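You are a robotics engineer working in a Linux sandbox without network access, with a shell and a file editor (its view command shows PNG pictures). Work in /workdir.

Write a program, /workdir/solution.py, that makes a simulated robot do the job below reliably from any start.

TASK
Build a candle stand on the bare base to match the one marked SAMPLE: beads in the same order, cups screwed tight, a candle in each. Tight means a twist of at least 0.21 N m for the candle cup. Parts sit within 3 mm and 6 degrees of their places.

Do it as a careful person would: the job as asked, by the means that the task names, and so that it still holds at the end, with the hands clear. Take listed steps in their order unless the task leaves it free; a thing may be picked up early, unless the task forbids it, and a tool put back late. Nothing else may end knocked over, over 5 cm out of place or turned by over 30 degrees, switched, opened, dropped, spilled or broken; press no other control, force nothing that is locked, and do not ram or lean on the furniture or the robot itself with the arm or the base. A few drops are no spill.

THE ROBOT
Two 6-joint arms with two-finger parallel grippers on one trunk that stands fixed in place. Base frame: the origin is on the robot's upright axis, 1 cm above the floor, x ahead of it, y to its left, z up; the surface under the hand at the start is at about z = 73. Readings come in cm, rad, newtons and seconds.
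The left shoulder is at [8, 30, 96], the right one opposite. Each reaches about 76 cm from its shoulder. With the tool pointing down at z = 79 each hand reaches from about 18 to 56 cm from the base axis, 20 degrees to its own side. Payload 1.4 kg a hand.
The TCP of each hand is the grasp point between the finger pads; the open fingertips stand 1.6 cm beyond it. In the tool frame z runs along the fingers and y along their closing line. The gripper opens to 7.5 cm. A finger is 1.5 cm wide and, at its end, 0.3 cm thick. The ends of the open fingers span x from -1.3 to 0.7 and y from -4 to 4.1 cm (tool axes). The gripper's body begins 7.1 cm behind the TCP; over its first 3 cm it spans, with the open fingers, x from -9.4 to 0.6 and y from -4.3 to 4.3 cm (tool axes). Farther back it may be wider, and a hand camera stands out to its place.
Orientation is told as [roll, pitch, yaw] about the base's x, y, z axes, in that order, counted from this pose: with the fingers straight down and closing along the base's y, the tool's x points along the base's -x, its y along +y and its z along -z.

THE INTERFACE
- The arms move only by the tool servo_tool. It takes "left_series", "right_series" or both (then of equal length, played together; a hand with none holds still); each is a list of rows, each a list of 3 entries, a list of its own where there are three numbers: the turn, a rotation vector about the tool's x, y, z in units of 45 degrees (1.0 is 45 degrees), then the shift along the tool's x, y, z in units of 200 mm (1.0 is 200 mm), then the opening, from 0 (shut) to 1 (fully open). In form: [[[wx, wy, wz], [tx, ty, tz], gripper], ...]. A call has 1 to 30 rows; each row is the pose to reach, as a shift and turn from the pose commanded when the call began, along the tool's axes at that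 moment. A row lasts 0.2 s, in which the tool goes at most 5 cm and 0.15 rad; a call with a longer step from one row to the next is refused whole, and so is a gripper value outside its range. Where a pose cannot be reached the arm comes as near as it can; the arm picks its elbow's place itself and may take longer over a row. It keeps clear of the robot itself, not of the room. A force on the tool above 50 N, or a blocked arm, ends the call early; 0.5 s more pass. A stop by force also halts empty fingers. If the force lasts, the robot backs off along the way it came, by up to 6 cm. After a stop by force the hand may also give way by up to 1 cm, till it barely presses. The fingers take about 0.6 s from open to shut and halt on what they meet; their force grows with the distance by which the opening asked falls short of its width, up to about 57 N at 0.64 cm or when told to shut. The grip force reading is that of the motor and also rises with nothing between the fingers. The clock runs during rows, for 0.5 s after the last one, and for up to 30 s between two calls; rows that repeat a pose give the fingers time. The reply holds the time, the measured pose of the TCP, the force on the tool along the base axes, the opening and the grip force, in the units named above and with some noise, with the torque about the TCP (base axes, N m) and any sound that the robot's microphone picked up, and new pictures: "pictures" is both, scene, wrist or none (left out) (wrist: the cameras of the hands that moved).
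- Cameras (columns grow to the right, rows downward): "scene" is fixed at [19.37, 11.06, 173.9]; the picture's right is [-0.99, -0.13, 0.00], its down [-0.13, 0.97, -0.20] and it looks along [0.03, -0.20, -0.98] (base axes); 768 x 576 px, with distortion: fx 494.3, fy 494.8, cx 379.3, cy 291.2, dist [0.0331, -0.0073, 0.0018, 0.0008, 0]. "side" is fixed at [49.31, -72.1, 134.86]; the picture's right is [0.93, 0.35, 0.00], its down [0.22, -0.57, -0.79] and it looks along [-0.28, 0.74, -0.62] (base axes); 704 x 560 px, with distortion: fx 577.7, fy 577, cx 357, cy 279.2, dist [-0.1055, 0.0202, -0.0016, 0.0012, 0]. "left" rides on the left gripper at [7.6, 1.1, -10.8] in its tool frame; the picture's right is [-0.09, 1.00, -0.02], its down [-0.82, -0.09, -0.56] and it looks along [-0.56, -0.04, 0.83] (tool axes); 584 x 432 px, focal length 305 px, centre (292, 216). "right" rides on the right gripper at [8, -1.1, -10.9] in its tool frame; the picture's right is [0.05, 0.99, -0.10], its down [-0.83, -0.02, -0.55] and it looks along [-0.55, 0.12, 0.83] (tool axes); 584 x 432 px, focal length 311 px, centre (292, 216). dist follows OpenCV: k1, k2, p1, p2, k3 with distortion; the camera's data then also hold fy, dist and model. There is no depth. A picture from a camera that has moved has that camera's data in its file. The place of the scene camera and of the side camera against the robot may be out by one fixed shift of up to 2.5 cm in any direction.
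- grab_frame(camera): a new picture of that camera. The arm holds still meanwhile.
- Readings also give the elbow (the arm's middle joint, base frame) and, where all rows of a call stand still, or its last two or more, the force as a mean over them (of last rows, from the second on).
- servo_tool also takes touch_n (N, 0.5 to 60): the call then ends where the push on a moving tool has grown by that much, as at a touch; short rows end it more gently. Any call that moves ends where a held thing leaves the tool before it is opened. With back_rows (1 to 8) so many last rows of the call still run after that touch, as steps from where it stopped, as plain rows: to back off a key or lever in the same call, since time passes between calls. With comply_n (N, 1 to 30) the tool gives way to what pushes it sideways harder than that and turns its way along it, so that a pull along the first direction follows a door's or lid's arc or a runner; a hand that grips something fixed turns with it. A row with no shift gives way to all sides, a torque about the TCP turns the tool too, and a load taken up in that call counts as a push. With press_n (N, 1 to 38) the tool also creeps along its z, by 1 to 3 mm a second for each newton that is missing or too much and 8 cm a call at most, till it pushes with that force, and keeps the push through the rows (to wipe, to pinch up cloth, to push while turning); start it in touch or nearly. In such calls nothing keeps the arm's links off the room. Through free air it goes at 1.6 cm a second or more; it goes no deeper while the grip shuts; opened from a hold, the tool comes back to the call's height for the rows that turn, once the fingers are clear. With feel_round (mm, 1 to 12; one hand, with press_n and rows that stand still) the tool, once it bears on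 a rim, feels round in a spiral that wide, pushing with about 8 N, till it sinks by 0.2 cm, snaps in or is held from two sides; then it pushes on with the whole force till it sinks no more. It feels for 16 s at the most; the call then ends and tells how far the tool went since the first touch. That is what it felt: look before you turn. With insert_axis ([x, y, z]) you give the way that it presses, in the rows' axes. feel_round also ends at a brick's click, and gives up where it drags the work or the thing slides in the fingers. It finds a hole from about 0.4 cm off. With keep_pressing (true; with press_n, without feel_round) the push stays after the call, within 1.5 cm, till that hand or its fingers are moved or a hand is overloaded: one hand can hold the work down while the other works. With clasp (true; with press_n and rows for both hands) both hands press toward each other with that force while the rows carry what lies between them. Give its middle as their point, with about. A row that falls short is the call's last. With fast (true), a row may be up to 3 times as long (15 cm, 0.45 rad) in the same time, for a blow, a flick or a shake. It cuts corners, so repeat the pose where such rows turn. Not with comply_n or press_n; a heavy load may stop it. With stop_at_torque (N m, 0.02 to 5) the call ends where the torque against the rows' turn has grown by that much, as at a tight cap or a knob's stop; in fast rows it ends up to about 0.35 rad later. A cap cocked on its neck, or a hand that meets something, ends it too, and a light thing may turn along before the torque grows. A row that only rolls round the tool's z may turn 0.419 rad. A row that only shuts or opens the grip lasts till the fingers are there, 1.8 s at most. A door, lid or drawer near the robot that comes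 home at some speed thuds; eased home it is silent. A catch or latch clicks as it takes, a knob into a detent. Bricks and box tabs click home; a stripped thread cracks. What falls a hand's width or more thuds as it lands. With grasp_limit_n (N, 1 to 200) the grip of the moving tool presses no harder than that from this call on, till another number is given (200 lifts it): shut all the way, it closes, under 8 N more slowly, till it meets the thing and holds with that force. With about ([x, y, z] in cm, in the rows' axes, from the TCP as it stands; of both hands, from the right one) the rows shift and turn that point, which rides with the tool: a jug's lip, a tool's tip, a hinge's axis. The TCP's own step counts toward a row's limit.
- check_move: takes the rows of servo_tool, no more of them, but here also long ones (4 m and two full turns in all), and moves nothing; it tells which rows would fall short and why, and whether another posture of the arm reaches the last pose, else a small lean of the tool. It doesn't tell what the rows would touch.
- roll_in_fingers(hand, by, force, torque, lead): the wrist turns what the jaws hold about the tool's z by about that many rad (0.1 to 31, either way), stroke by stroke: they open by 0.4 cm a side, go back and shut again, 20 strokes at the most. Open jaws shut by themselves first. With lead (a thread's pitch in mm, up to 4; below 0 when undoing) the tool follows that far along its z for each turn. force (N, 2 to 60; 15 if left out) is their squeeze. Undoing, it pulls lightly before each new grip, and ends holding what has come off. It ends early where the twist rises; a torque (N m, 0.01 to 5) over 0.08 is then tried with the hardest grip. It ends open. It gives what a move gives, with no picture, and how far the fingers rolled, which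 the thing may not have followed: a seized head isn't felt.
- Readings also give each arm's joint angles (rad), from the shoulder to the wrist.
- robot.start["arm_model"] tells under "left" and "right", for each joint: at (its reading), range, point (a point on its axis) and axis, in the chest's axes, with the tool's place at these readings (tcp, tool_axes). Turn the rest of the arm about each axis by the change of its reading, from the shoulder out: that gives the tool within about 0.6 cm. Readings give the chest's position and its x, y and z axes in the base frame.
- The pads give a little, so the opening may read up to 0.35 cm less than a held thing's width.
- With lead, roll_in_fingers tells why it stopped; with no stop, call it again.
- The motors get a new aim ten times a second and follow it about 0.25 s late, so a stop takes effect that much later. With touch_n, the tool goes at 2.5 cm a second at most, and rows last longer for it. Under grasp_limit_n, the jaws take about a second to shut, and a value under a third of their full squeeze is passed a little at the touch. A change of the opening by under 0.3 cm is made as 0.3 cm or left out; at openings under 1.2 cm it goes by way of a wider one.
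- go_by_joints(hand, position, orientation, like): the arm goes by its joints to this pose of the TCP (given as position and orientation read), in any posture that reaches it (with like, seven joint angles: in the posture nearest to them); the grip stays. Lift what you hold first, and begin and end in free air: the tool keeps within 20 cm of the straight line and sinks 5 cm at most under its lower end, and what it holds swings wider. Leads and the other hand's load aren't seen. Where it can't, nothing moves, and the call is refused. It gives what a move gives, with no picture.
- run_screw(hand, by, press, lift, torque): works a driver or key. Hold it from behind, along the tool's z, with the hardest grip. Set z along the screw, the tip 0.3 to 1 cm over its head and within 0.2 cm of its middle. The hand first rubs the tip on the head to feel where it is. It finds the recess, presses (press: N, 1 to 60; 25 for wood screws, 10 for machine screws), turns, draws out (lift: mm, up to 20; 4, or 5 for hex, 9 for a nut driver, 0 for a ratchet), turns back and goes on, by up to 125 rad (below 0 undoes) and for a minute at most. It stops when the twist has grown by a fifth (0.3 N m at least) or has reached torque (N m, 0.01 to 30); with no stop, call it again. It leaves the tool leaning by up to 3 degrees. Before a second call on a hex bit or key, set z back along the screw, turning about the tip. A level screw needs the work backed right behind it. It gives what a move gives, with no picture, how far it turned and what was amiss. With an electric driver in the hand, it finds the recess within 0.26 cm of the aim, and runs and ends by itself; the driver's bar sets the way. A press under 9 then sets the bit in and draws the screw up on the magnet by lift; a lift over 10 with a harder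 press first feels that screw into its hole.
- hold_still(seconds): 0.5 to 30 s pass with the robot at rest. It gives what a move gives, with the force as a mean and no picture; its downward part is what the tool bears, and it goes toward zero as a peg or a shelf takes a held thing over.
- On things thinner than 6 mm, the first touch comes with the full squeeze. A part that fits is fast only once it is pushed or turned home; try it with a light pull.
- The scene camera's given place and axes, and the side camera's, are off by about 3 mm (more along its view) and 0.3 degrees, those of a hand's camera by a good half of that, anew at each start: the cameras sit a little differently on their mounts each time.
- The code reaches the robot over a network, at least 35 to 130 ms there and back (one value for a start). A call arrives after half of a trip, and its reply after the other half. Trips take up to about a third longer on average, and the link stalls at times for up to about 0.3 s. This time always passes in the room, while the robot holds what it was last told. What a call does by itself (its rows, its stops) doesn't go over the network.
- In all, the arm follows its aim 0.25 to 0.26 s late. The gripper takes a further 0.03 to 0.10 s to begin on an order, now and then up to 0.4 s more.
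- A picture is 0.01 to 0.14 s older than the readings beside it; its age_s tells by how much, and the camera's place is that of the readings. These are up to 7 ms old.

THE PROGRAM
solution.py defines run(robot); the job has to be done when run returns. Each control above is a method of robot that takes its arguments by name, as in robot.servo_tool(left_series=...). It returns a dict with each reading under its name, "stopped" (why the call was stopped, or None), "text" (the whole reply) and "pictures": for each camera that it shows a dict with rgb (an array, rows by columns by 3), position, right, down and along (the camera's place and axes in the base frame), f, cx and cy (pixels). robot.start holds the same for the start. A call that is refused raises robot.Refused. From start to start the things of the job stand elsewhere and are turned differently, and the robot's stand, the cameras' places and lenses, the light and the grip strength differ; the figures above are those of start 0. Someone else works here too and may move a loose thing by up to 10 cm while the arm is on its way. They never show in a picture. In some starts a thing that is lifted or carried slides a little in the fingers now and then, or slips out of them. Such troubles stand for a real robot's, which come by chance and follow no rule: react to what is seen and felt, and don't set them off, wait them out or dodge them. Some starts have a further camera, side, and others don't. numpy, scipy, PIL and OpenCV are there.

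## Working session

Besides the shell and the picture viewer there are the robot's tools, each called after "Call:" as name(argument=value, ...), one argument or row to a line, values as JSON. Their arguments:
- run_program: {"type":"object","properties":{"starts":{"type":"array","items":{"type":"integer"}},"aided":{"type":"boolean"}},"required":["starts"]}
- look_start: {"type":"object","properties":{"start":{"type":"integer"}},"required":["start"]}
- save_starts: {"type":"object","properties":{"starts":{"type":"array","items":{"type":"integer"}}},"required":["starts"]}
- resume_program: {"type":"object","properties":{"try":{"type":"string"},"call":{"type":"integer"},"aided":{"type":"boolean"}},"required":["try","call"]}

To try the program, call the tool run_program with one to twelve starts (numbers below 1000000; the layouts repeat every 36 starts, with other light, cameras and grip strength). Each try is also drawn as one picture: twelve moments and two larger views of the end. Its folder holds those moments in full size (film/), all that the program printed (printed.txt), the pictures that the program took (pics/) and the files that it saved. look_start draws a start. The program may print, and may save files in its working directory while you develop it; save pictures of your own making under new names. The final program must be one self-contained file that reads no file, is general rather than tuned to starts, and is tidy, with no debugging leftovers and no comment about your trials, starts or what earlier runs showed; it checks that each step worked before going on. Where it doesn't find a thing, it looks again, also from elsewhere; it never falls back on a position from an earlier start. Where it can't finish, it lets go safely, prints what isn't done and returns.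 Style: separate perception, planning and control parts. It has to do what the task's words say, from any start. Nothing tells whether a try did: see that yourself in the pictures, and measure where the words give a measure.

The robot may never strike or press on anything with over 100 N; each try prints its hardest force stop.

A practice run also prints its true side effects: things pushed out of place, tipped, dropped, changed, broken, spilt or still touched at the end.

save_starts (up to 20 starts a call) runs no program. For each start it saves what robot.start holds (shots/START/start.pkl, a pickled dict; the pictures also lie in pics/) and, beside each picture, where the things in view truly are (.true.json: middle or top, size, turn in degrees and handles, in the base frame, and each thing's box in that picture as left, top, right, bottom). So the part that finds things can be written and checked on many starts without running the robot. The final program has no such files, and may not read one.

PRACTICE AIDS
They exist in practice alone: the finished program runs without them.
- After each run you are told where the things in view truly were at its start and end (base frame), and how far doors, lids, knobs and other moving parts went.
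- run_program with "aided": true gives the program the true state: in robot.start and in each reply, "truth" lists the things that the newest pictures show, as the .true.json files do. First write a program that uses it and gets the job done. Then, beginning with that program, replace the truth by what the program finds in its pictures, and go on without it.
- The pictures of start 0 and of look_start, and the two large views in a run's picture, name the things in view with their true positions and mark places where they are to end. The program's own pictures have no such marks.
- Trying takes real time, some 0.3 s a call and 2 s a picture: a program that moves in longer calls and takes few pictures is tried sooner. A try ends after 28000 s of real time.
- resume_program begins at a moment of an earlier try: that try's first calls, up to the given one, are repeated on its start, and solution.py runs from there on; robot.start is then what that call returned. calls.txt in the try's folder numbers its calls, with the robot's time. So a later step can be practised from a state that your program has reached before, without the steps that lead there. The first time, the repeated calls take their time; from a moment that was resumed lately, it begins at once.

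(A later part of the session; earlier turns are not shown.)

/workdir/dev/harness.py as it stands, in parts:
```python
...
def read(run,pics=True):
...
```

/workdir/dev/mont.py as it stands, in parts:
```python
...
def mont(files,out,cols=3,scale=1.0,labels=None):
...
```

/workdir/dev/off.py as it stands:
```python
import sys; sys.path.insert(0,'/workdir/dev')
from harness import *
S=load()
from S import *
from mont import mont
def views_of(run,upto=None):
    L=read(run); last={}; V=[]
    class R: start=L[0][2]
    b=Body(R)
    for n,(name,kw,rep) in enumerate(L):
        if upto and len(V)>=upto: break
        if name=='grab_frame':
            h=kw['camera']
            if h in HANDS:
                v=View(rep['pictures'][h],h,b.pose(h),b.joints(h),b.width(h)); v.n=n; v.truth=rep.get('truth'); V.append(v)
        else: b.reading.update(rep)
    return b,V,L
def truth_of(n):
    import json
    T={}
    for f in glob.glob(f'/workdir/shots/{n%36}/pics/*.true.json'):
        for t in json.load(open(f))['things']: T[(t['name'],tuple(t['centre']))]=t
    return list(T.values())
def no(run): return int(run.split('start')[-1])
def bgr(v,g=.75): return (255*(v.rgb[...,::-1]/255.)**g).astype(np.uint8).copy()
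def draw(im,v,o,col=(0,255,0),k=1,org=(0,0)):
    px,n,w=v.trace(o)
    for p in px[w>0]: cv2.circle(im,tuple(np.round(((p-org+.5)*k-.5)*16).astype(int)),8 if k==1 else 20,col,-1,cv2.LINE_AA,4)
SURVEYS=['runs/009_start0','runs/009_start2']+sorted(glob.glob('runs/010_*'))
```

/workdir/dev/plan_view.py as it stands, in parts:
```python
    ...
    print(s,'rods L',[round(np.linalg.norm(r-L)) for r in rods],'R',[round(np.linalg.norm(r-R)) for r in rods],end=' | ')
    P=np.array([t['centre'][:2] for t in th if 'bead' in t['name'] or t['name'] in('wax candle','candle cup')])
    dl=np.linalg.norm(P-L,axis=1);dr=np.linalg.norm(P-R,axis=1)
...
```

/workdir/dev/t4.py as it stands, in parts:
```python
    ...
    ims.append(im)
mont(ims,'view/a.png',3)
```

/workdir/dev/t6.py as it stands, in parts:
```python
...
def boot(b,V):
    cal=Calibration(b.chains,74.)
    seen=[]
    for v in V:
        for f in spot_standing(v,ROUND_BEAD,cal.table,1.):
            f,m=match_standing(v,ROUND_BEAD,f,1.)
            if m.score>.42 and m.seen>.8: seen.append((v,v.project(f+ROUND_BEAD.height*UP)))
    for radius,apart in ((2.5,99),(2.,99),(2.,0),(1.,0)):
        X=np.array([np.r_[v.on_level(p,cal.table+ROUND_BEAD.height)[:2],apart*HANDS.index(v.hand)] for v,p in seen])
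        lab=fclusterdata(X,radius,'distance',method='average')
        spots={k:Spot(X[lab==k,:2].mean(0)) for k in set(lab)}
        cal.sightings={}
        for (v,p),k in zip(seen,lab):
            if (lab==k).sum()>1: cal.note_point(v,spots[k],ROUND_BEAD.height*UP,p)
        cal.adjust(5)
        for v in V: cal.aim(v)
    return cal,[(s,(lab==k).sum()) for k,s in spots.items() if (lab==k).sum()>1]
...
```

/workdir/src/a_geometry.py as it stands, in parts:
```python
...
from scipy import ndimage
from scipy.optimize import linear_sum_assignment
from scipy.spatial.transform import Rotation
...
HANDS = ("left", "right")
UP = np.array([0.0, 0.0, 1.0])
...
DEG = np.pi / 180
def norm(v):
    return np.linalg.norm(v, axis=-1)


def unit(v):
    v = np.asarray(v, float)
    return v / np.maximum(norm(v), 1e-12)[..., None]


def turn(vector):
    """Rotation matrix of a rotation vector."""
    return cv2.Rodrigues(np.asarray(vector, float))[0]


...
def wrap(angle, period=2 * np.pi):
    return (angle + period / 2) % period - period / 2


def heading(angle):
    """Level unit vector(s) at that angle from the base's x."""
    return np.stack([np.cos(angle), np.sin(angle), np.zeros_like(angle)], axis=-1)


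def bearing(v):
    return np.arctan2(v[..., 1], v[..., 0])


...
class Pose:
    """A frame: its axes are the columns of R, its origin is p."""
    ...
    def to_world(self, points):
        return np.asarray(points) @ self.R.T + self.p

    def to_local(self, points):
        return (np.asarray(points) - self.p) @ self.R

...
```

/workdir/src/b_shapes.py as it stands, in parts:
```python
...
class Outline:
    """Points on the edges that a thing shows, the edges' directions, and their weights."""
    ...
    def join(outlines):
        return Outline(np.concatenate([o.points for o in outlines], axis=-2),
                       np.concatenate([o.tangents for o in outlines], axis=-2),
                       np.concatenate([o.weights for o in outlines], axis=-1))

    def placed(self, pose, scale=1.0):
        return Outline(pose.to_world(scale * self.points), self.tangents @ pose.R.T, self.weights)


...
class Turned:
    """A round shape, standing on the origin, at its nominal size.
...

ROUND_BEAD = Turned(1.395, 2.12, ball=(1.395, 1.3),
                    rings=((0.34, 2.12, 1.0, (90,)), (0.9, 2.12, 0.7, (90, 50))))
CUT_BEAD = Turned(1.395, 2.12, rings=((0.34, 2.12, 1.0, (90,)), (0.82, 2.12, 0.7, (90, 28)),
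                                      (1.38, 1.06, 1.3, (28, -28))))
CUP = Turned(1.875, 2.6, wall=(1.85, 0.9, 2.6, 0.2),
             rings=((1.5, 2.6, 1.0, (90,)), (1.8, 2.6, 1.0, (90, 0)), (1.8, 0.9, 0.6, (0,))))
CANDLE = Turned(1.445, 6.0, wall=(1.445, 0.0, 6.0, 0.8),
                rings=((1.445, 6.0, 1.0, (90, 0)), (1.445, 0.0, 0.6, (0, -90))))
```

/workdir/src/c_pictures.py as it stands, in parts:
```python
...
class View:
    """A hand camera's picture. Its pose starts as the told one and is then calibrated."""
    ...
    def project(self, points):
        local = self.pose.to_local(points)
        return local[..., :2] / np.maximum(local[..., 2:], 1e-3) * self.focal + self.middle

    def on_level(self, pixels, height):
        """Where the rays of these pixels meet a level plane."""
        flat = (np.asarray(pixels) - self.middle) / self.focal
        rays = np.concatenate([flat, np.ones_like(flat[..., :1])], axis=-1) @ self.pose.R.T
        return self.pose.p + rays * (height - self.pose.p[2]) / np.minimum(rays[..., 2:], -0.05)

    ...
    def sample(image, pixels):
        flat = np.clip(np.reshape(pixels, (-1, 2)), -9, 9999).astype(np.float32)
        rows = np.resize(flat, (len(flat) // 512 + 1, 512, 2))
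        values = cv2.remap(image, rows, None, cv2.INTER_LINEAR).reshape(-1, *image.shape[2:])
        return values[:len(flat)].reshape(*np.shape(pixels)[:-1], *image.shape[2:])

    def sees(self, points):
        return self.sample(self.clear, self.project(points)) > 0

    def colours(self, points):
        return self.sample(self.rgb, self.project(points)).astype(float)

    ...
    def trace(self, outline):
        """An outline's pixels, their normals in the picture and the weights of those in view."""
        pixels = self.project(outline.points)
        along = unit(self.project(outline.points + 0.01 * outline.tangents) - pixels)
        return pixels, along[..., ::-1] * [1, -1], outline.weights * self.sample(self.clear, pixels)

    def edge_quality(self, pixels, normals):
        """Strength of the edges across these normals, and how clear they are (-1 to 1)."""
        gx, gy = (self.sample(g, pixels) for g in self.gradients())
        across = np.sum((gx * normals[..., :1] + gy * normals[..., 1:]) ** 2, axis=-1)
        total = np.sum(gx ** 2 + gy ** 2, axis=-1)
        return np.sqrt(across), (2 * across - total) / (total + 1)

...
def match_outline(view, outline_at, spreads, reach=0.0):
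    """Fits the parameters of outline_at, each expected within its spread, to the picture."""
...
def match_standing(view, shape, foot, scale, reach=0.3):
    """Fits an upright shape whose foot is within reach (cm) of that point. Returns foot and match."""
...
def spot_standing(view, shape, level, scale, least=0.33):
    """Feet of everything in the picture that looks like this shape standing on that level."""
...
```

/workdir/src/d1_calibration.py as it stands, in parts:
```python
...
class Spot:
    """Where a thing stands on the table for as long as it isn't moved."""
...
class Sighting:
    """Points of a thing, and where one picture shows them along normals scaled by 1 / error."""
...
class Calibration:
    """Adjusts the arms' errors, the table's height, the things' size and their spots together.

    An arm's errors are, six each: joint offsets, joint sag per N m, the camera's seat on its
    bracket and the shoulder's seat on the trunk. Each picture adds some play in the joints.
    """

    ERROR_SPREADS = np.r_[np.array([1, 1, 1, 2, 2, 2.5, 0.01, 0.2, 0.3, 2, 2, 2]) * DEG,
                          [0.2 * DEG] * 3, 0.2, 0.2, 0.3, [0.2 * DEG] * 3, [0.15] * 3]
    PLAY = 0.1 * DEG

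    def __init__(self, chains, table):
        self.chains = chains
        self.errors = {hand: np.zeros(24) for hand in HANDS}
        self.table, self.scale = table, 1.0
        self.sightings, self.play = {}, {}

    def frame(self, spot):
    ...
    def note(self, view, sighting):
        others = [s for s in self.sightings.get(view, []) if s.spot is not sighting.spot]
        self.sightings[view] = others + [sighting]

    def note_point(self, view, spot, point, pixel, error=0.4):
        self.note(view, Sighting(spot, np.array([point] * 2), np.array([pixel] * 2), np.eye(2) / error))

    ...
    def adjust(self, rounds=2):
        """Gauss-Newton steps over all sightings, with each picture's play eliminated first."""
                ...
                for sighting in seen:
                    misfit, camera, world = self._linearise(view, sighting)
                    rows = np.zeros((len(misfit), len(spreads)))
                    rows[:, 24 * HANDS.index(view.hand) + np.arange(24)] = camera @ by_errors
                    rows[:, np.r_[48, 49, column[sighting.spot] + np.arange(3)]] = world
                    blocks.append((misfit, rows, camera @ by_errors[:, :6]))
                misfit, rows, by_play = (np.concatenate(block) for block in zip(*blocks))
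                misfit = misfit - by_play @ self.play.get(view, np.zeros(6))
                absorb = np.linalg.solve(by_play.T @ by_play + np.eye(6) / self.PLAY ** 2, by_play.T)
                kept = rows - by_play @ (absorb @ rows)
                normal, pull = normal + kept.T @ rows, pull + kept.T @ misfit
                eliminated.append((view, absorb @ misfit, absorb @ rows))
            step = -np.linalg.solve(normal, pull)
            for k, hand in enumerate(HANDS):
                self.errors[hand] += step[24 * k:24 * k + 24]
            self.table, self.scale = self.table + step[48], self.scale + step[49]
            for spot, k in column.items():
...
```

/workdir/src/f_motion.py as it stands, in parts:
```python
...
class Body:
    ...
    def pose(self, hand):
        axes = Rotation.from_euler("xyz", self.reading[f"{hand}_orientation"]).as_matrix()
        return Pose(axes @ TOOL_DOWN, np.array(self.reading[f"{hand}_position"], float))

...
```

```bash
cd /workdir; cat > dev/t7.py <<'E'
from t6 import *
def sim(X,B):
    x=X[:,0]+1j*X[:,1]; y=B[:,0]+1j*B[:,1]; A=np.c_[x,x*0+1]; c=np.linalg.lstsq(A,y,rcond=None)[0]
    return abs(c[0]),np.angle(c[0])/DEG,c[1],np.abs(A@c-y)
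if __name__=='__main__':
  D0=[(run,)+boot(*views_of(run)[:2]) for run in SURVEYS]
  for name,sp in [('base',None),('wide',np.r_[np.array([1,1,1,2,2,2.5,.01,.3,.4,2,2,2])*DEG,[.3*DEG]*3,.2,.2,.3,[1*DEG]*3,[.3]*3])]:
    E=[]
    for run,cal,spots in D0:
        if sp is not None: cal.ERROR_SPREADS=sp; cal.adjust(4)
        T=truth_of(no(run)); B=np.array([t['centre'][:2] for t in T if 'bead' in t['name']]); X=np.array([s.xy for s,n in spots])
        B=B[norm(B[:,None]-X[None]).argmin(0)]; s,a,t,r=sim(X,B)
        print(no(run),'scale %.4f rot %.2f t %.2f %.2f'%(s,a,t.real,t.imag),'max %.2f'%r.max(),'tab %.2f'%(cal.table-T[0]['foot_top_z'][0]),cal.errors['left'][18:21]/DEG,cal.errors['right'][18:21]/DEG)
        E+=list(cal.errors.values())
    k=np.r_[[1/DEG]*15,1,1,1,[1/DEG]*3,1,1,1]
    print(np.mean(E,0)*k); print(np.std(E,0)*k)
E
python3 dev/t7.py
```

```text
0 scale 1.0008 rot -0.12 t 0.38 -0.21 max 0.06 tab -0.09 [ 0.02 -0.39 -0.01] [-0.01 -0.35 -0.  ]
2 scale 0.9919 rot 0.75 t 1.27 -0.20 max 0.10 tab -0.39 [-0.   -0.36 -0.04] [-0.09 -0.27 -0.01]
37 scale 1.0022 rot 0.44 t 1.38 -0.15 max 0.11 tab -0.42 [ 0.06 -0.19 -0.  ] [-0.15 -0.29 -0.03]
39 scale 0.9934 rot 1.23 t 1.18 -0.19 max 0.09 tab -0.60 [ 0.12 -0.41 -0.07] [-0.02 -0.12 -0.02]
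41 scale 0.9992 rot -0.70 t -0.19 -0.05 max 0.07 tab -0.05 [ 0.1  -0.28  0.02] [-0.02 -0.03  0.02]
42 scale 1.0010 rot 0.99 t 1.38 -0.34 max 0.11 tab -0.16 [-0.09 -0.16 -0.02] [-0.15 -0.25 -0.02]
44 scale 0.9988 rot -0.74 t 0.76 0.23 max 0.08 tab -0.05 [ 0.11 -0.42  0.03] [-0.11 -0.26  0.04]
47 scale 0.9972 rot 0.93 t 0.71 0.01 max 0.07 tab -0.21 [ 0.04 -0.22 -0.04] [-0.15 -0.34 -0.02]
48 scale 0.9955 rot 1.58 t 1.30 0.07 max 0.09 tab -0.10 [ 0.13 -0.45 -0.02] [-0.21 -0.24 -0.03]
50 scale 1.0019 rot -0.21 t 0.57 0.02 max 0.07 tab 0.27 [ 0.01 -0.41  0.02] [-0.14 -0.31  0.01]
54 scale 0.9982 rot -0.78 t -0.09 0.06 max 0.06 tab -0.07 [ 0.03 -0.32  0.02] [-0.15 -0.19  0.01]
57 scale 0.9988 rot -1.49 t -0.19 0.16 max 0.06 tab 0.06 [ 0.13 -0.33  0.05] [ 0.07 -0.13  0.06]
59 scale 1.0003 rot -0.97 t 2.08 0.08 max 0.08 tab -0.21 [ 0.1  -0.21  0.03] [-0.05 -0.15  0.07]
65 scale 0.9974 rot 1.15 t 0.74 -0.51 max 0.05 tab -0.01 [-0.02 -0.16 -0.05] [-0.   -0.16 -0.03]
[ 0.1  -0.45  0.18  0.81 -0.09 -0.06  0.    0.05  0.08  0.42  0.05  0.   -0.13 -0.01  0.01 -0.03 -0.02 -0.02 -0.02 -0.26 -0.   -0.   -0.    0.  ]
[0.85 0.28 0.2  1.35 1.19 2.01 0.   0.02 0.08 0.22 0.12 0.   0.07 0.07 0.04 0.11 0.07 0.12 0.1  0.1  0.03 0.03 0.06 0.01]
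0 scale 1.0032 rot -0.14 t 0.23 -0.18 max 0.06 tab 0.21 [-0.18 -0.86 -0.09] [ 0.12 -0.81 -0.02]
2 scale 0.9941 rot 0.63 t 1.08 -0.17 max 0.07 tab -0.25 [-0.14 -1.03 -0.44] [ 0.   -0.73 -0.18]
37 scale 1.0002 rot 0.09 t 1.15 -0.11 max 0.05 tab -0.18 [ 0.13 -0.57  0.12] [-0.21 -1.28 -0.34]
39 scale 0.9965 rot 1.21 t 1.00 -0.15 max 0.08 tab -0.34 [ 0.11 -1.21 -0.89] [-0.02 -0.46 -0.33]
41 scale 0.9997 rot -0.54 t -0.32 -0.05 max 0.05 tab 0.03 [ 0.05 -0.94  0.27] [-0.06 -0.14  0.23]
42 scale 0.9997 rot 0.60 t 1.06 -0.16 max 0.06 tab -0.04 [-0.14 -0.83 -0.17] [-0.19 -0.89 -0.31]
44 scale 0.9980 rot -0.70 t 0.57 0.25 max 0.05 tab -0.04 [ 0.13 -1.2   0.42] [-0.1  -0.78  0.45]
47 scale 0.9979 rot 0.82 t 0.58 0.01 max 0.06 tab -0.11 [ 0.09 -0.65 -0.45] [-0.22 -0.81 -0.27]
48 scale 0.9940 rot 1.57 t 1.16 0.10 max 0.08 tab -0.16 [ 0.13 -1.16 -0.2 ] [-0.32 -0.73 -0.38]
50 scale 1.0017 rot -0.53 t 0.28 0.15 max 0.06 tab 0.41 [ 0.09 -1.09  0.41] [-0.35 -0.89  0.11]
54 scale 0.9993 rot -0.81 t -0.30 0.13 max 0.06 tab 0.17 [-0.11 -1.13  0.35] [-0.35 -0.67  0.09]
57 scale 1.0000 rot -1.35 t -0.29 0.15 max 0.05 tab 0.20 [ 0.09 -0.82  0.56] [ 0.18 -0.43  0.77]
59 scale 0.9973 rot -1.15 t 1.83 0.16 max 0.06 tab -0.41 [ 0.27 -0.71  0.52] [-0.08 -0.81  0.86]
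65 scale 0.9980 rot 1.06 t 0.62 -0.47 max 0.05 tab -0.01 [-0.15 -0.55 -0.7 ] [ 0.19 -0.53 -0.35]
[ 0.02  0.01  0.14  0.71 -0.14 -0.08  0.    0.05  0.07  0.45  0.01 -0.   -0.1  -0.01  0.01 -0.03 -0.    0.01 -0.04 -0.81  0.    0.    0.   -0.  ]
[0.43 0.3  0.17 1.21 1.2  1.99 0.   0.01 0.1  0.18 0.1  0.   0.09 0.09 0.06 0.1  0.06 0.12 0.17 0.26 0.43 0.07 0.09 0.03]
```

```bash
cd /workdir; python3 - <<'E'
s=open('src/d1_calibration.py').read()
s=s.replace('''[0.2 * DEG] * 3, 0.2, 0.2, 0.3, [0.2 * DEG] * 3, [0.15] * 3]
    PLAY = 0.1 * DEG''','''[0.25 * DEG] * 3, 0.2, 0.2, 0.3, np.array([0.4, 1, 0.4]) * DEG, [0.15] * 3]
    PLAY = np.array([0.15, 0.08, 0.08, 0.1, 0.12, 0.12]) * DEG''').replace('np.eye(6) / self.PLAY ** 2','np.diag(self.PLAY ** -2)')
open('src/d1_calibration.py','w').write(s)
E
cat > dev/t8.py <<'E'
from t7 import *
rs=np.arange(.1,2.3,.025); acc={}
def profile(v,f,sc,zs):
    az=bearing(v.pose.p-f); out=[]
    for angs in (np.linspace(-80,80,17),np.linspace(100,260,17)):
        o=heading(az+angs*DEG); pts=f+sc*(rs[None,:,None,None]*o+zs[:,None,None,None]*UP)
        px,n,w=v.trace(Outline(pts,np.cross(UP,o),1.)); st=v.edge_quality(px,n)[0]; out.append((st/(st.mean()+1e-6)).mean(-1))
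    return np.array(out)
mos=[]
for run in SURVEYS:
    b,V,L=views_of(run); cal,spots=boot(b,V); T=truth_of(no(run))
    B=np.array([t['centre'][:2] for t in T if 'bead' in t['name']]); X=np.array([s.xy for s,n in spots])
    s,a,t0,r=sim(B[norm(B[:,None]-X[None]).argmin(0)],X); sc=max(T[0]['size'])/23.1 if 'bare' in T[0]['name'] else max([t for t in T if 'bare' in t['name']][0]['size'])/23.1
    for t in T:
        sh={'crystal bead':CUT_BEAD,'pearl bead':ROUND_BEAD,'metal bead':ROUND_BEAD,'candle cup':CUP,'wax candle':CANDLE}.get(t['name'])
        if not sh: continue
        z=s*np.exp(1j*a*DEG)*complex(*t['centre'][:2])+t0; f0=np.array([z.real,z.imag,cal.table])
        for v in V:
            if not v.sees(f0+sh.height*UP) or unit(v.pose.p-f0)[2]<.55: continue
            f,m=match_standing(v,sh,f0,sc,.1)
            if m.seen<.98: continue
            acc.setdefault(t['name'],[]).append(profile(v,f0,sc,np.arange(-.3,3.,.025)+(4 if sh is CANDLE else 0)))
    g=np.stack(np.meshgrid(np.arange(90,10,-.25),np.arange(68,-50,-.25),indexing='ij'),-1); g=np.dstack([g,g[...,0]*0+cal.table+1.3])
    st=np.array([np.where((v.sees(g)&(unit(v.pose.p-g)[...,2]>.4))[...,None],v.colours(g),np.nan) for v in V],np.float32)
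    import warnings; warnings.simplefilter('ignore')
    mos.append(np.nan_to_num(np.nanmedian(st,0))[...,::-1].astype(np.uint8))
ims=[]
for k,a in acc.items():
    a=np.mean(a,0); a=a.mean(0) if 0 else a[0]*.5+a[1]*.5
    pk=np.argwhere((a==ndimage.maximum_filter(a,9))&(a>1.15)); print(k,[(round(rs[j],2),round(-.3+.025*i,2),round(float(a[i,j]),2)) for i,j in pk].__repr__().replace('np.float64',''))
    ims.append(cv2.applyColorMap(cv2.resize((a/a.max()*255).astype(np.uint8)[::-1],None,fx=3,fy=3),cv2.COLORMAP_JET))
mont(ims,'view/b.png',5,1,list(acc)); mont(mos[:12],'view/a.png',4,.92)
E
python3 dev/t8.py
```

```text
Traceback (most recent call last):
  File "/workdir/dev/t8.py", line 19, in <module>
    if not v.sees(f0+sh.height*UP) or unit(v.pose.p-f0)[2]<.55: continue
           ~~~~~~^^^^^^^^^^^^^^^^^
  File "/workdir/src/c_pictures.py", line 50, in sees
    return self.sample(self.clear, self.project(points)) > 0
           ~~~~~~~~~~~^^^^^^^^^^^^^^^^^^^^^^^^^^^^^^^^^^
  File "/workdir/src/c_pictures.py", line 47, in sample
    return values[:len(flat)].reshape(*np.shape(pixels)[:-1], *image.shape[2:])
           ~~~~~~~~~~~~~~~~~~~~~~~~~~^^^^^^^^^^^^^^^^^^^^^^^^^^^^^^^^^^^^^^^^^^
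TypeError: reshape() takes exactly 1 argument (0 given)
```

View /workdir/view/b.png

```text
The path /workdir/view/b.png does not exist. Please provide a valid path.
```

View /workdir/view/a.png

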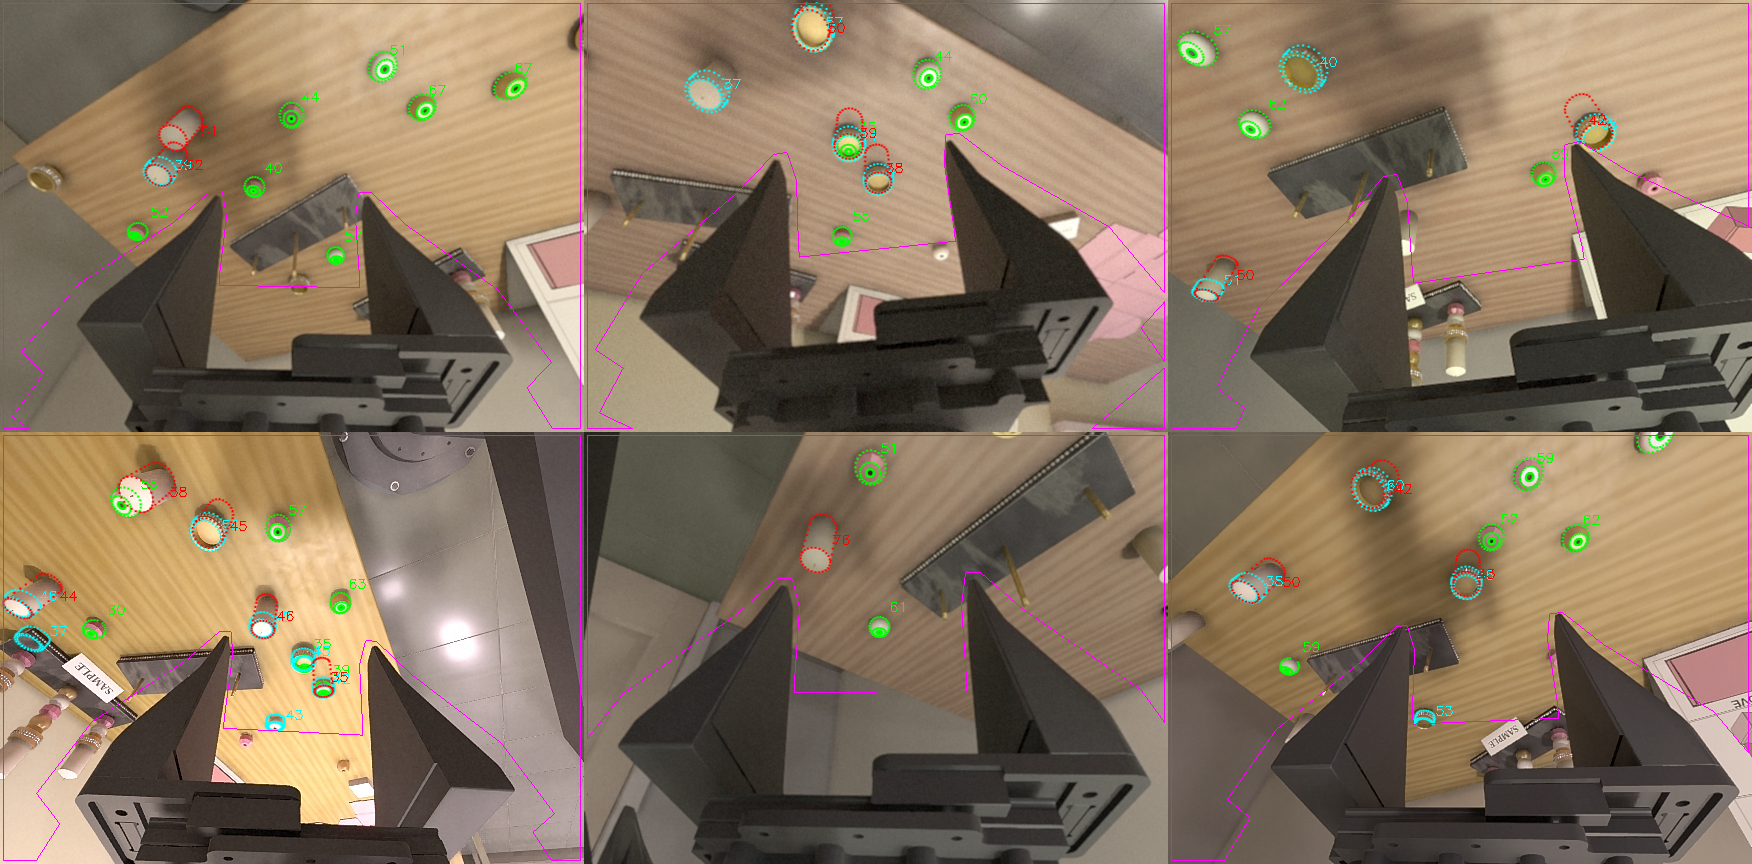

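```bash
cd /workdir; sed -i 's/\.reshape(\*np.shape(pixels)\[:-1\], \*image.shape\[2:\])/.reshape(np.shape(pixels)[:-1] + image.shape[2:])/' src/c_pictures.py; rm -f view/*.png; python3 dev/t8.py
```

```text
crystal bead [((1.48), (0.15), 1.2), ((1.42), (0.77), 1.18), ((1.35), (1.52), 1.82), ((0.1), (1.8), 2.74), ((0.32), (2.1), 4.28), ((0.87), (2.18), 1.34)]
pearl bead [((1.3), (1.68), 1.93), ((0.1), (1.75), 2.71), ((0.32), (2.08), 4.36), ((0.97), (2.15), 1.99), ((0.1), (2.4), 2.56), ((0.6), (2.55), 1.93)]
wax candle [((0.1), (0.73), 1.3), ((1.45), (2.0), 5.1), ((0.12), (2.8), 1.91)]
metal bead [((1.48), (0.15), 1.17), ((1.35), (0.73), 1.23), ((0.1), (1.7), 2.9), ((0.32), (2.08), 4.43), ((0.92), (2.15), 1.83), ((0.1), (2.4), 2.83)]
candle cup [((2.1), (0.45), 1.19), ((1.75), (0.92), 1.63), ((1.4), (1.45), 1.72), ((2.0), (1.88), 1.67), ((1.67), (2.25), 2.54)]
```

View /workdir/view/b.png

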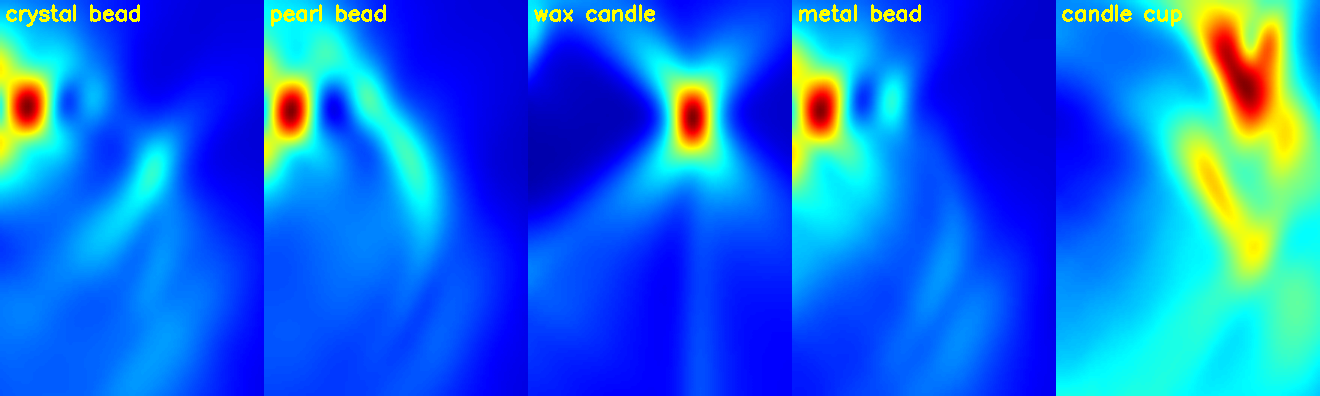

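View /workdir/view/a.png

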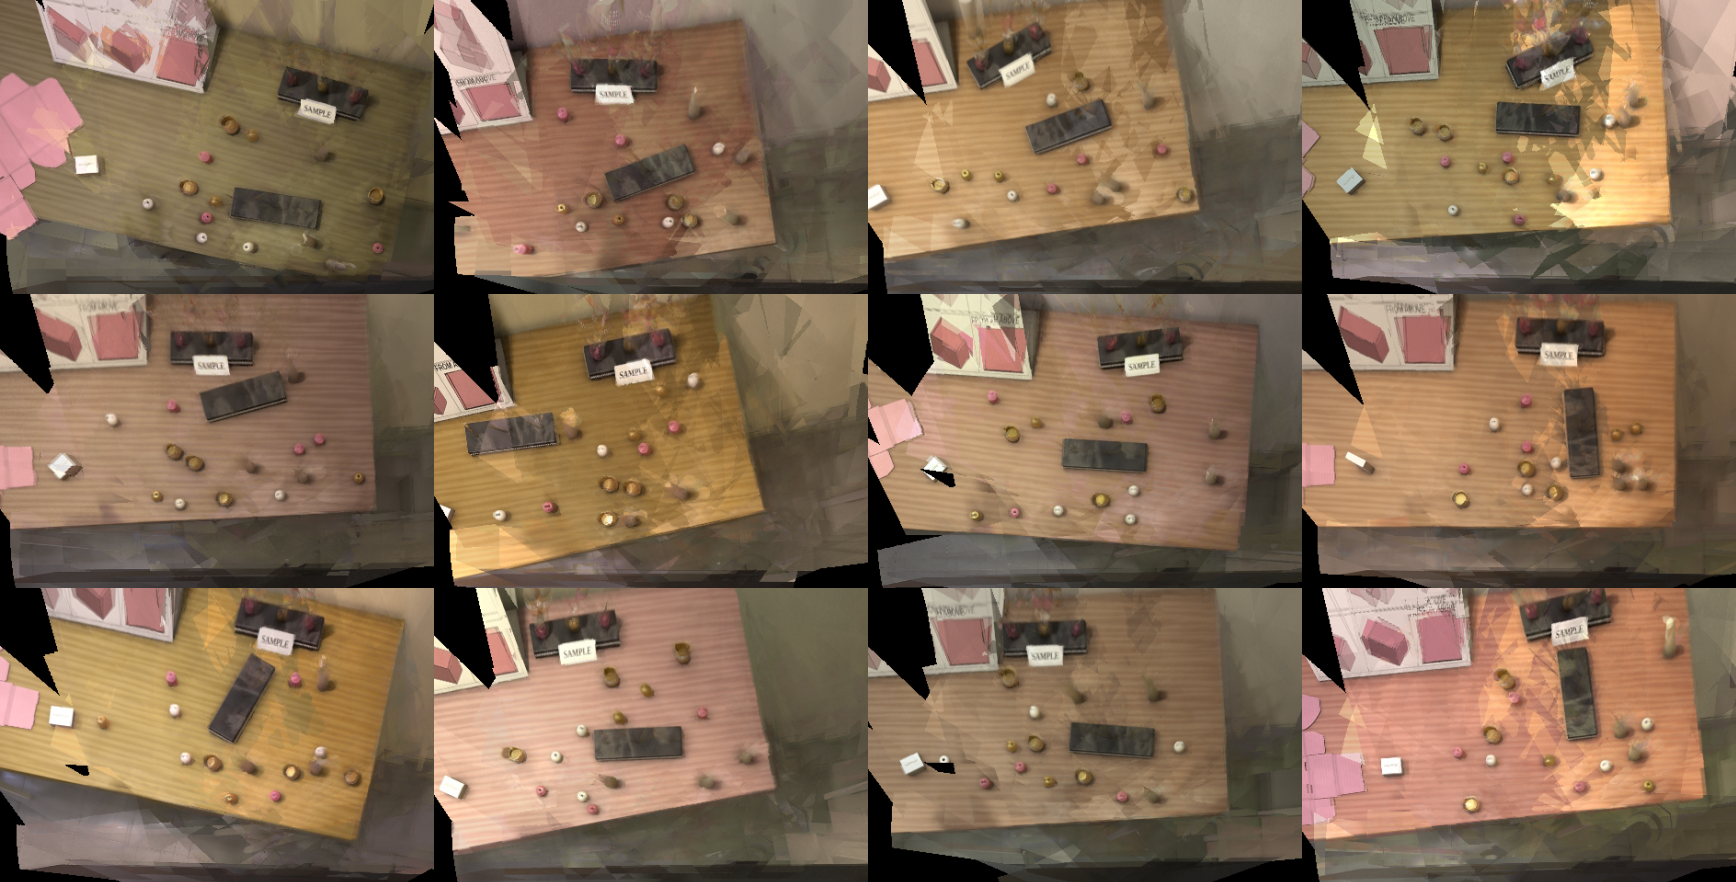

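```bash
cd /workdir; python3 - <<'E'
s=open('src/b_shapes.py').read()
s=s[:s.index('ROUND_BEAD =')]+'''ROUND_BEAD = Turned(1.395, 2.12, ball=(1.395, 1.3),
                    rings=((0.33, 2.1, 1.0, (90,)), (0.91, 2.12, 0.7, (90, 50))))
CUT_BEAD = Turned(1.395, 2.12, wall=(1.37, 0.6, 1.52, 0.2),
                  rings=((0.33, 2.1, 1.0, (90,)), (0.86, 2.12, 0.5, (90, 40)),
                         (1.37, 1.52, 1.0, (40, 0)), (1.37, 0.6, 0.7, (0, -40))))
CUP = Turned(1.875, 2.6, wall=(1.83, 0.9, 2.6, 0.2),
             rings=((1.55, 2.55, 1.0, (90,)), (1.8, 2.6, 1.0, (90, 0)), (1.78, 0.9, 0.6, (0,))))
CANDLE = Turned(1.445, 6.0, wall=(1.445, 0.0, 6.0, 0.8),
                rings=((1.445, 6.0, 1.2, (90, 0)), (1.445, 0.0, 0.6, (0, -90))))
SHAPES = {"crystal": CUT_BEAD, "pearl": ROUND_BEAD, "metal": ROUND_BEAD, "cup": CUP, "candle": CANDLE}
BEAD_TINTS = {"crystal": (0.6, 0.0), "pearl": (0.1, 0.15), "metal": (0.35, 0.9)}  # log r/g, log g/b

PLATE = np.array([11.5, 3.8, 1.6])  # half the length, half the width, the thickness
ROD_FEET = np.array([[-8.4, 0.0, 0.0], [0.0, 0.0, 0.0], [8.4, 0.0, 0.0]])
ROD_BEADS = (2, 4, 2)
ROD_RADIUS = 0.25
ROD_TIPS = PLATE[2] + ROUND_BEAD.height * np.array(ROD_BEADS) + 0.79
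CUP_FLOOR = 1.43


def seat_of(rod, level):
    """Where the foot of a rod's part number `level` belongs, in the stand's frame."""
    beads = min(level, ROD_BEADS[rod])
    return ROD_FEET[rod] + (PLATE[2] + ROUND_BEAD.height * beads + CUP_FLOOR * (level > beads)) * UP


def plate_outline():
    corners = PLATE * [[1, 1, 1], [-1, 1, 1], [-1, -1, 1], [1, -1, 1]]
    sides = []
    for start, end in zip(corners, np.roll(corners, -1, axis=0)):
        points = np.linspace(start, end, int(norm(end - start) / 0.6))[1:-1]
        sides.append(Outline(points, unit(end - start) + 0 * points, np.full(len(points), 0.03)))
    return Outline.join(sides)


def rod_outline(rod, eye, beads=0):
    """The edges of what stands out of a rod above that many beads."""
    bottom, tip = seat_of(rod, beads)[2], ROD_TIPS[rod]
    shape = Turned(ROD_RADIUS, tip, rings=((ROD_RADIUS, tip, 0.3, (90, 0)),),
                   wall=(ROD_RADIUS, bottom, tip, 0.15 * (tip - bottom)))
    return shape.outline(eye - ROD_FEET[rod], 40).placed(Pose(np.eye(3), ROD_FEET[rod]))


def stand_outline(stacks, eye):
    """The clearest edges of a stand that has these kinds of parts on its rods."""
    pieces = [plate_outline()]
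    for rod, stack in enumerate(stacks):
        if "cup" not in stack:
            pieces.append(rod_outline(rod, eye, len(stack)))
        if stack:
            seat = seat_of(rod, len(stack) - 1)
            top = SHAPES[stack[-1]].outline(eye - seat).placed(Pose(np.eye(3), seat))
            pieces.append(Outline(top.points, top.tangents, 0.4 * top.weights))
    return Outline.join(pieces)
'''
open('src/b_shapes.py','w').write(s)
E
cat > src/d2_scene.py <<'E'
class TableMap:
    """The table from above, put together from many views, in logs of the wood's own colour."""

    CELL = 0.3
    CORNER = np.array([8.0, -55.0])
    SIZE = (290, 430)

    def __init__(self, views, level, on_table):
        """on_table holds points that are known to lie over the table."""
        self.cells = self.CORNER + self.CELL * np.moveaxis(np.indices(self.SIZE), 0, -1)
        self.known = np.zeros(self.SIZE, np.uint8)
        cv2.fillConvexPoly(self.known, cv2.convexHull(self.index(on_table)[:, ::-1].astype(np.int32)), 1)
        points = np.dstack([self.cells, np.full(self.SIZE, level)])
        layers = []
        for view in views:
            seen = view.sees(points) & (unit(view.pose.p - points)[..., 2] > 0.4)
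            if np.sum(seen * self.known) > 300:
                tones = np.log(view.colours(points) + 6).astype(np.float32)
                tones -= np.percentile(tones[seen * self.known > 0], 60, axis=0)
                layers.append(np.where(seen[..., None], tones, np.inf))
        layers = np.sort(layers, axis=0)
        self.count = np.isfinite(layers[..., 0]).sum(axis=0)
        middle = np.take_along_axis(layers, (self.count // 2)[None, :, :, None], axis=0)[0]
        self.tones = np.where(self.count[..., None] > 0, middle, 0).astype(np.float32)

    def index(self, points):
        return (np.asarray(points)[..., :2] - self.CORNER) / self.CELL

    def at(self, layer, points):
        return View.sample(layer, self.index(points)[..., ::-1])

    def dark_plates(self):
        """Spots of the dark rectangles of a stand's size, the clearest first."""
        shade = np.clip(self.tones[..., 0], -1.0, 0.0)
        best, yaws = np.zeros(self.SIZE), np.zeros(self.SIZE)
        offsets = self.CELL * np.moveaxis(np.mgrid[-47:48, -47:48], 0, -1)
        for yaw in np.arange(0, 180, 3) * DEG:
            local = offsets @ turn(yaw * UP)[:2, :2]
            steps = []
            for axis, side in itertools.product((0, 1), (-1, 1)):
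                out = side * local[..., axis] - PLATE[axis]
                strip = (np.abs(local[..., 1 - axis]) < PLATE[1 - axis]) & (np.abs(out) < 1.5)
                outer, inner = strip & (out > 0), strip & (out <= 0)
                steps.append(cv2.filter2D(shade, -1, outer / outer.sum() - inner / inner.sum()))
            score = (np.min(steps, axis=0) + np.mean(steps, axis=0)) / 2
            yaws[score > best] = yaw
            best = np.maximum(best, score)
        peaks = np.argwhere((best > 0.22) & (best == ndimage.maximum_filter(best, 41)))
        return [Spot(self.cells[i, j].copy(), yaws[i, j]) for i, j in sorted(peaks, key=lambda p: -best[tuple(p)])]

    def label_whiteness(self, spot):
        """How white the middle of a plate's long side is, where the sample has its label."""
        patch = np.array(list(itertools.product(np.linspace(-4, 4, 17), (3.0, 3.7, 4.4, 5.1))))
        patch = patch @ turn(spot.yaw * UP)[:2, :2].T
        return max(np.median(self.at(self.tones, spot.xy + side * patch)[:, 2]) for side in (-1, 1))


@dataclass(eq=False)
class Part:
    """A loose part on the table."""
    kind: str
    spot: Spot
    score: float = 1.0

    @property
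    def shape(self):
        return SHAPES[self.kind]


def cluster(points, radius):
    """Lists of the indices of points that lie together."""
    labels = fclusterdata(points, radius, "distance", method="average") if len(points) > 1 else [1] * len(points)
    return [np.flatnonzero(np.equal(labels, label)) for label in np.unique(labels)]


def bead_tint(view, centre, stacked):
    """A bead's colour as log r/g and log g/b, or None where the view doesn't show it."""
    rises = (0.0, 0.25) if stacked else (0.3, 0.55, 0.8)
    around = heading(bearing(view.pose.p - centre) + np.linspace(-0.7, 0.7, 7))
    points = np.array([centre + np.sqrt(1.9 - rise ** 2) * around + rise * UP for rise in rises])
    if not view.sees(points).all() or (stacked and unit(view.pose.p - centre)[2] > 0.72):
        return None
    return -np.diff(np.median(np.log(view.colours(points).reshape(-1, 3) + 4), axis=0))


def bead_kind(views, centre, stacked=False):
    tints = [tint for view in views if (tint := bead_tint(view, centre, stacked)) is not None]
    if not tints:
        return None
    return min(BEAD_TINTS, key=lambda kind: norm(np.median(tints, axis=0) - BEAD_TINTS[kind]))


class Scene:
    """What is known of the table: the loose parts, the base with its stacks, and the sample."""

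    def __init__(self, chains, table):
        self.calibration = Calibration(chains, table)
        self.parts, self.stacks = [], [[] for _ in ROD_BEADS]
        self.base = self.sample = self.map = None

    @property
    def table(self):
        return self.calibration.table

    @property
    def scale(self):
        return self.calibration.scale

    def foot(self, spot):
        return np.r_[spot.xy, self.table]

    def on_stand(self, spot, points):
        return self.calibration.frame(spot).to_world(self.scale * np.asarray(points))

    def _spot_tops(self, views, shape, least):
        """(view, pixel of the top's middle) of all that looks like the shape."""
        found = []
        for view in views:
            for foot in spot_standing(view, shape, self.table, self.scale):
                foot, match = match_standing(view, shape, foot, self.scale)
                if match.score > least and match.seen > 0.8:
                    found.append((view, view.project(foot + self.scale * shape.height * UP)))
        return found

    def calibrate(self, views):
        """A first calibration from the beads, which are told apart ever more finely."""
        tops, top = self._spot_tops(views, ROUND_BEAD, 0.42), ROUND_BEAD.height
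        for radius, hands_apart in ((2.5, 99), (2.0, 99), (2.0, 0), (1.0, 0)):
            places = np.array([np.r_[view.on_level(pixel, self.table + top)[:2],
                                     hands_apart * HANDS.index(view.hand)] for view, pixel in tops])
            self.calibration.sightings = {}
            for members in cluster(places, radius):
                spot = Spot(places[members, :2].mean(axis=0))
                for k in members if len(members) > 1 else ():
                    self.calibration.note_point(tops[k][0], spot, top * UP, tops[k][1])
            self.calibration.adjust(5)
            for view in views:
                self.calibration.aim(view)
        self.calibration.sightings = {}

    def sight_part(self, view, part, reach=0.3, keep=True):
        """How well the view shows the part at its spot, or None if that is out of sight."""
        foot, top = self.foot(part.spot), part.shape.height * UP
        if not view.sees(foot + top) or unit(view.pose.p - foot)[2] < 0.4:
            return None
        found, match = match_standing(view, part.shape, foot, self.scale, reach)
        if match.seen < 0.75:
            return None
        score = match.score if norm(found - foot) < reach + 0.15 else 0.0
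        if keep and score > 0.4:
            error = 0.4 if part.kind in BEAD_TINTS else 0.7
            self.calibration.note_point(view, part.spot, top, view.project(found + self.scale * top), error)
        return score

    def sight_stand(self, view, spot, stacks, reach=0.3):
        """How well the view shows a stand at its spot, or None if that is out of sight."""
        frame = self.calibration.frame(spot)
        outline = stand_outline(stacks, frame.to_local(view.pose.p) / self.scale)

        def outline_at(change):
            return outline.placed(Pose(turn(change[3] * UP) @ frame.R, frame.p + change[:3]),
                                  self.scale + change[4])

        if view.trace(outline_at(np.zeros(5)))[2].sum() < 0.3 * outline.weights.sum():
            return None
        match = match_outline(view, outline_at, [reach + 0.2, reach + 0.2, 0.2, 0.05 * reach, 0.03 * reach],
                              reach * view.focal / norm(frame.p - view.pose.p))
        if match.score > 0.35:
            used = match.weights > 0.3 * outline.weights
            normals = match.normals[used] * 2.5 * np.sqrt(match.weights[used, None])
            self.calibration.note(view, Sighting(spot, outline.points[used], match.pixels[used], normals))
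        return match.score

    def find_parts(self, views):
        """All upright parts that the views agree on, the clearest first."""
        rated = []
        for kind in ("pearl", "cup", "candle"):
            height = self.table + self.scale * SHAPES[kind].height
            places = np.array([view.on_level(pixel, height)[:2]
                               for view, pixel in self._spot_tops(views, SHAPES[kind], 0.35)])
            for members in cluster(places, 0.7):
                part = Part(kind, Spot(np.median(places[members], axis=0)))
                if kind in BEAD_TINTS:
                    part.kind = bead_kind(views, self.foot(part.spot) + ROUND_BEAD.height / 2 * UP) or kind
                scores = [self.sight_part(view, part, 0.15, keep=False) for view in views]
                scores = [score for score in scores if score is not None]
                part.score = (sum(scores) + 0.2) / (len(scores) + 1)
                rated.append(part)
        parts = []
        for part in sorted(rated, key=lambda part: -part.score):
            if part.score > 0.25 and all(norm(part.spot.xy - other.spot.xy) > 2.5 for other in parts):
                parts.append(part)
        return parts

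    def survey(self, views):
        """Finds the parts, the base and the sample anew."""
        self.parts = self.find_parts(views)
        sure = [part.spot.xy for part in self.parts if part.score > 0.42]
        self.map = TableMap(views, self.table + PLATE[2], np.array(sure))
        plates = self.map.dark_plates()
        self.base, self.sample = sorted(plates[:2], key=self.map.label_whiteness)
        for reach in (1.0, 0.3):
            for view in views:
                for part in self.parts:
                    self.sight_part(view, part)
                self.sight_stand(view, self.base, self.stacks, reach)
                self.sight_stand(view, self.sample, [["pearl"] * n + ["cup", "candle"] for n in ROD_BEADS], reach)
            self.calibration.adjust(3)

    def read_sample(self, views):
        """The kinds of beads on each of the sample's rods, from the bottom up."""
        return [[bead_kind(views, self.on_stand(self.sample, seat_of(rod, level) + ROUND_BEAD.height / 2 * UP), True)
                 for level in range(count)] for rod, count in enumerate(ROD_BEADS)]
E
sed -i 's/^from scipy.optimize import linear_sum_assignment/from scipy.cluster.hierarchy import fclusterdata/' src/a_geometry.py
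cat > dev/t9.py <<'E'
from t7 import *
def do(run):
    b,V,L=views_of(run); sc=Scene(b.chains,74.); t=time.time(); sc.calibrate(V); sc.survey(V); T=truth_of(no(run))
    B=np.array([t['centre'][:2] for t in T if 'bead' in t['name']]); X=np.array([p.spot.xy for p in sc.parts if p.kind in BEAD_TINTS][:7])
    s,a,t0,r=sim(X,B[norm(B[:,None]-X[None]).argmin(0)]); tr=lambda p:(lambda z:np.array([z.real,z.imag]))(s*np.exp(1j*a*DEG)*complex(*p)+t0)
    good={};bad=[];err=0
    for p in sc.parts:
        tt=min(T,key=lambda t:norm(tr(p.spot.xy)-t['centre'][:2])); d=norm(tr(p.spot.xy)-tt['centre'][:2])
        if d<.6 and p.kind in tt['name'].replace('candle cup','cup'): good.setdefault(p.kind,[]).append(p.score); err=max(err,d)
        else: bad.append('%s%s %.2f'%(p.kind,np.round(p.spot.xy),p.score))
    tb=[t for t in T if 'bare' in t['name']][0]
    print(no(run),'%.0fs'%(time.time()-t),sum(map(len,good.values())),' '.join('%s %.2f'%(k[:3],min(v)) for k,v in sorted(good.items())),'err %.2f'%err,'base %.2f %.1f'%(norm(tr(sc.base.xy)-tb['centre'][:2]),wrap(sc.base.yaw/DEG+a-tb['yaw'],180)),'sc %.3f'%(sc.scale*s/(max(tb['size'])/23.1)),
      '/'.join(''.join((k or '?')[0] for k in r) for r in sc.read_sample(V)),bad[:3])
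    return sc,V,max(tb['size'])/23.1/s
if __name__=='__main__':
    ims=[]
    for run in SURVEYS:
        sc,V,_=do(run)
        for v in V: del v.truth
        sc.map=None
        pickle.dump((sc,V,_),open('/tmp/sc%d.pkl'%no(run),'wb'))
E
python3 dev/t9.py
```

```text
0 16s 14 can 0.69 cry 0.66 cup 0.49 met 0.63 pea 0.62 err 0.08 base 0.02 0.2 sc 1.001 cp/mpcm/cp []
2 13s 13 can 0.68 cry 0.52 cup 0.43 met 0.55 pea 0.63 err 0.11 base 0.02 -0.3 sc 1.005 cp/ppcp/cp ['cup[84. 61.] 0.28']
37 14s 13 can 0.58 cry 0.51 cup 0.36 met 0.54 pea 0.37 err 0.07 base 0.05 -0.2 sc 1.006 cp/mpcm/cp []
39 14s 14 can 0.52 cry 0.56 cup 0.42 met 0.50 pea 0.53 err 0.08 base 0.07 0.4 sc 1.009 cp/ppcm/cp []
41 15s 14 can 0.57 cry 0.55 cup 0.39 met 0.51 pea 0.48 err 0.12 base 0.02 0.1 sc 1.005 cp/ppcm/cp []Traceback (most recent call last):
  File "/workdir/dev/t9.py", line 18, in <module>
    sc,V,_=do(run)
           ~~^^^^^
  File "/workdir/dev/t9.py", line 3, in do
    b,V,L=views_of(run); sc=Scene(b.chains,74.); t=time.time(); sc.calibrate(V); sc.survey(V); T=truth_of(no(run))
                                                                                 ~~~~~~~~~^^^
  File "/workdir/src/d2_scene.py", line 201, in survey
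    self.base, self.sample = sorted(plates[:2], key=self.map.label_whiteness)
    ^^^^^^^^^^^^^^^^^^^^^^
ValueError: not enough values to unpack (expected 2, got 1)
```

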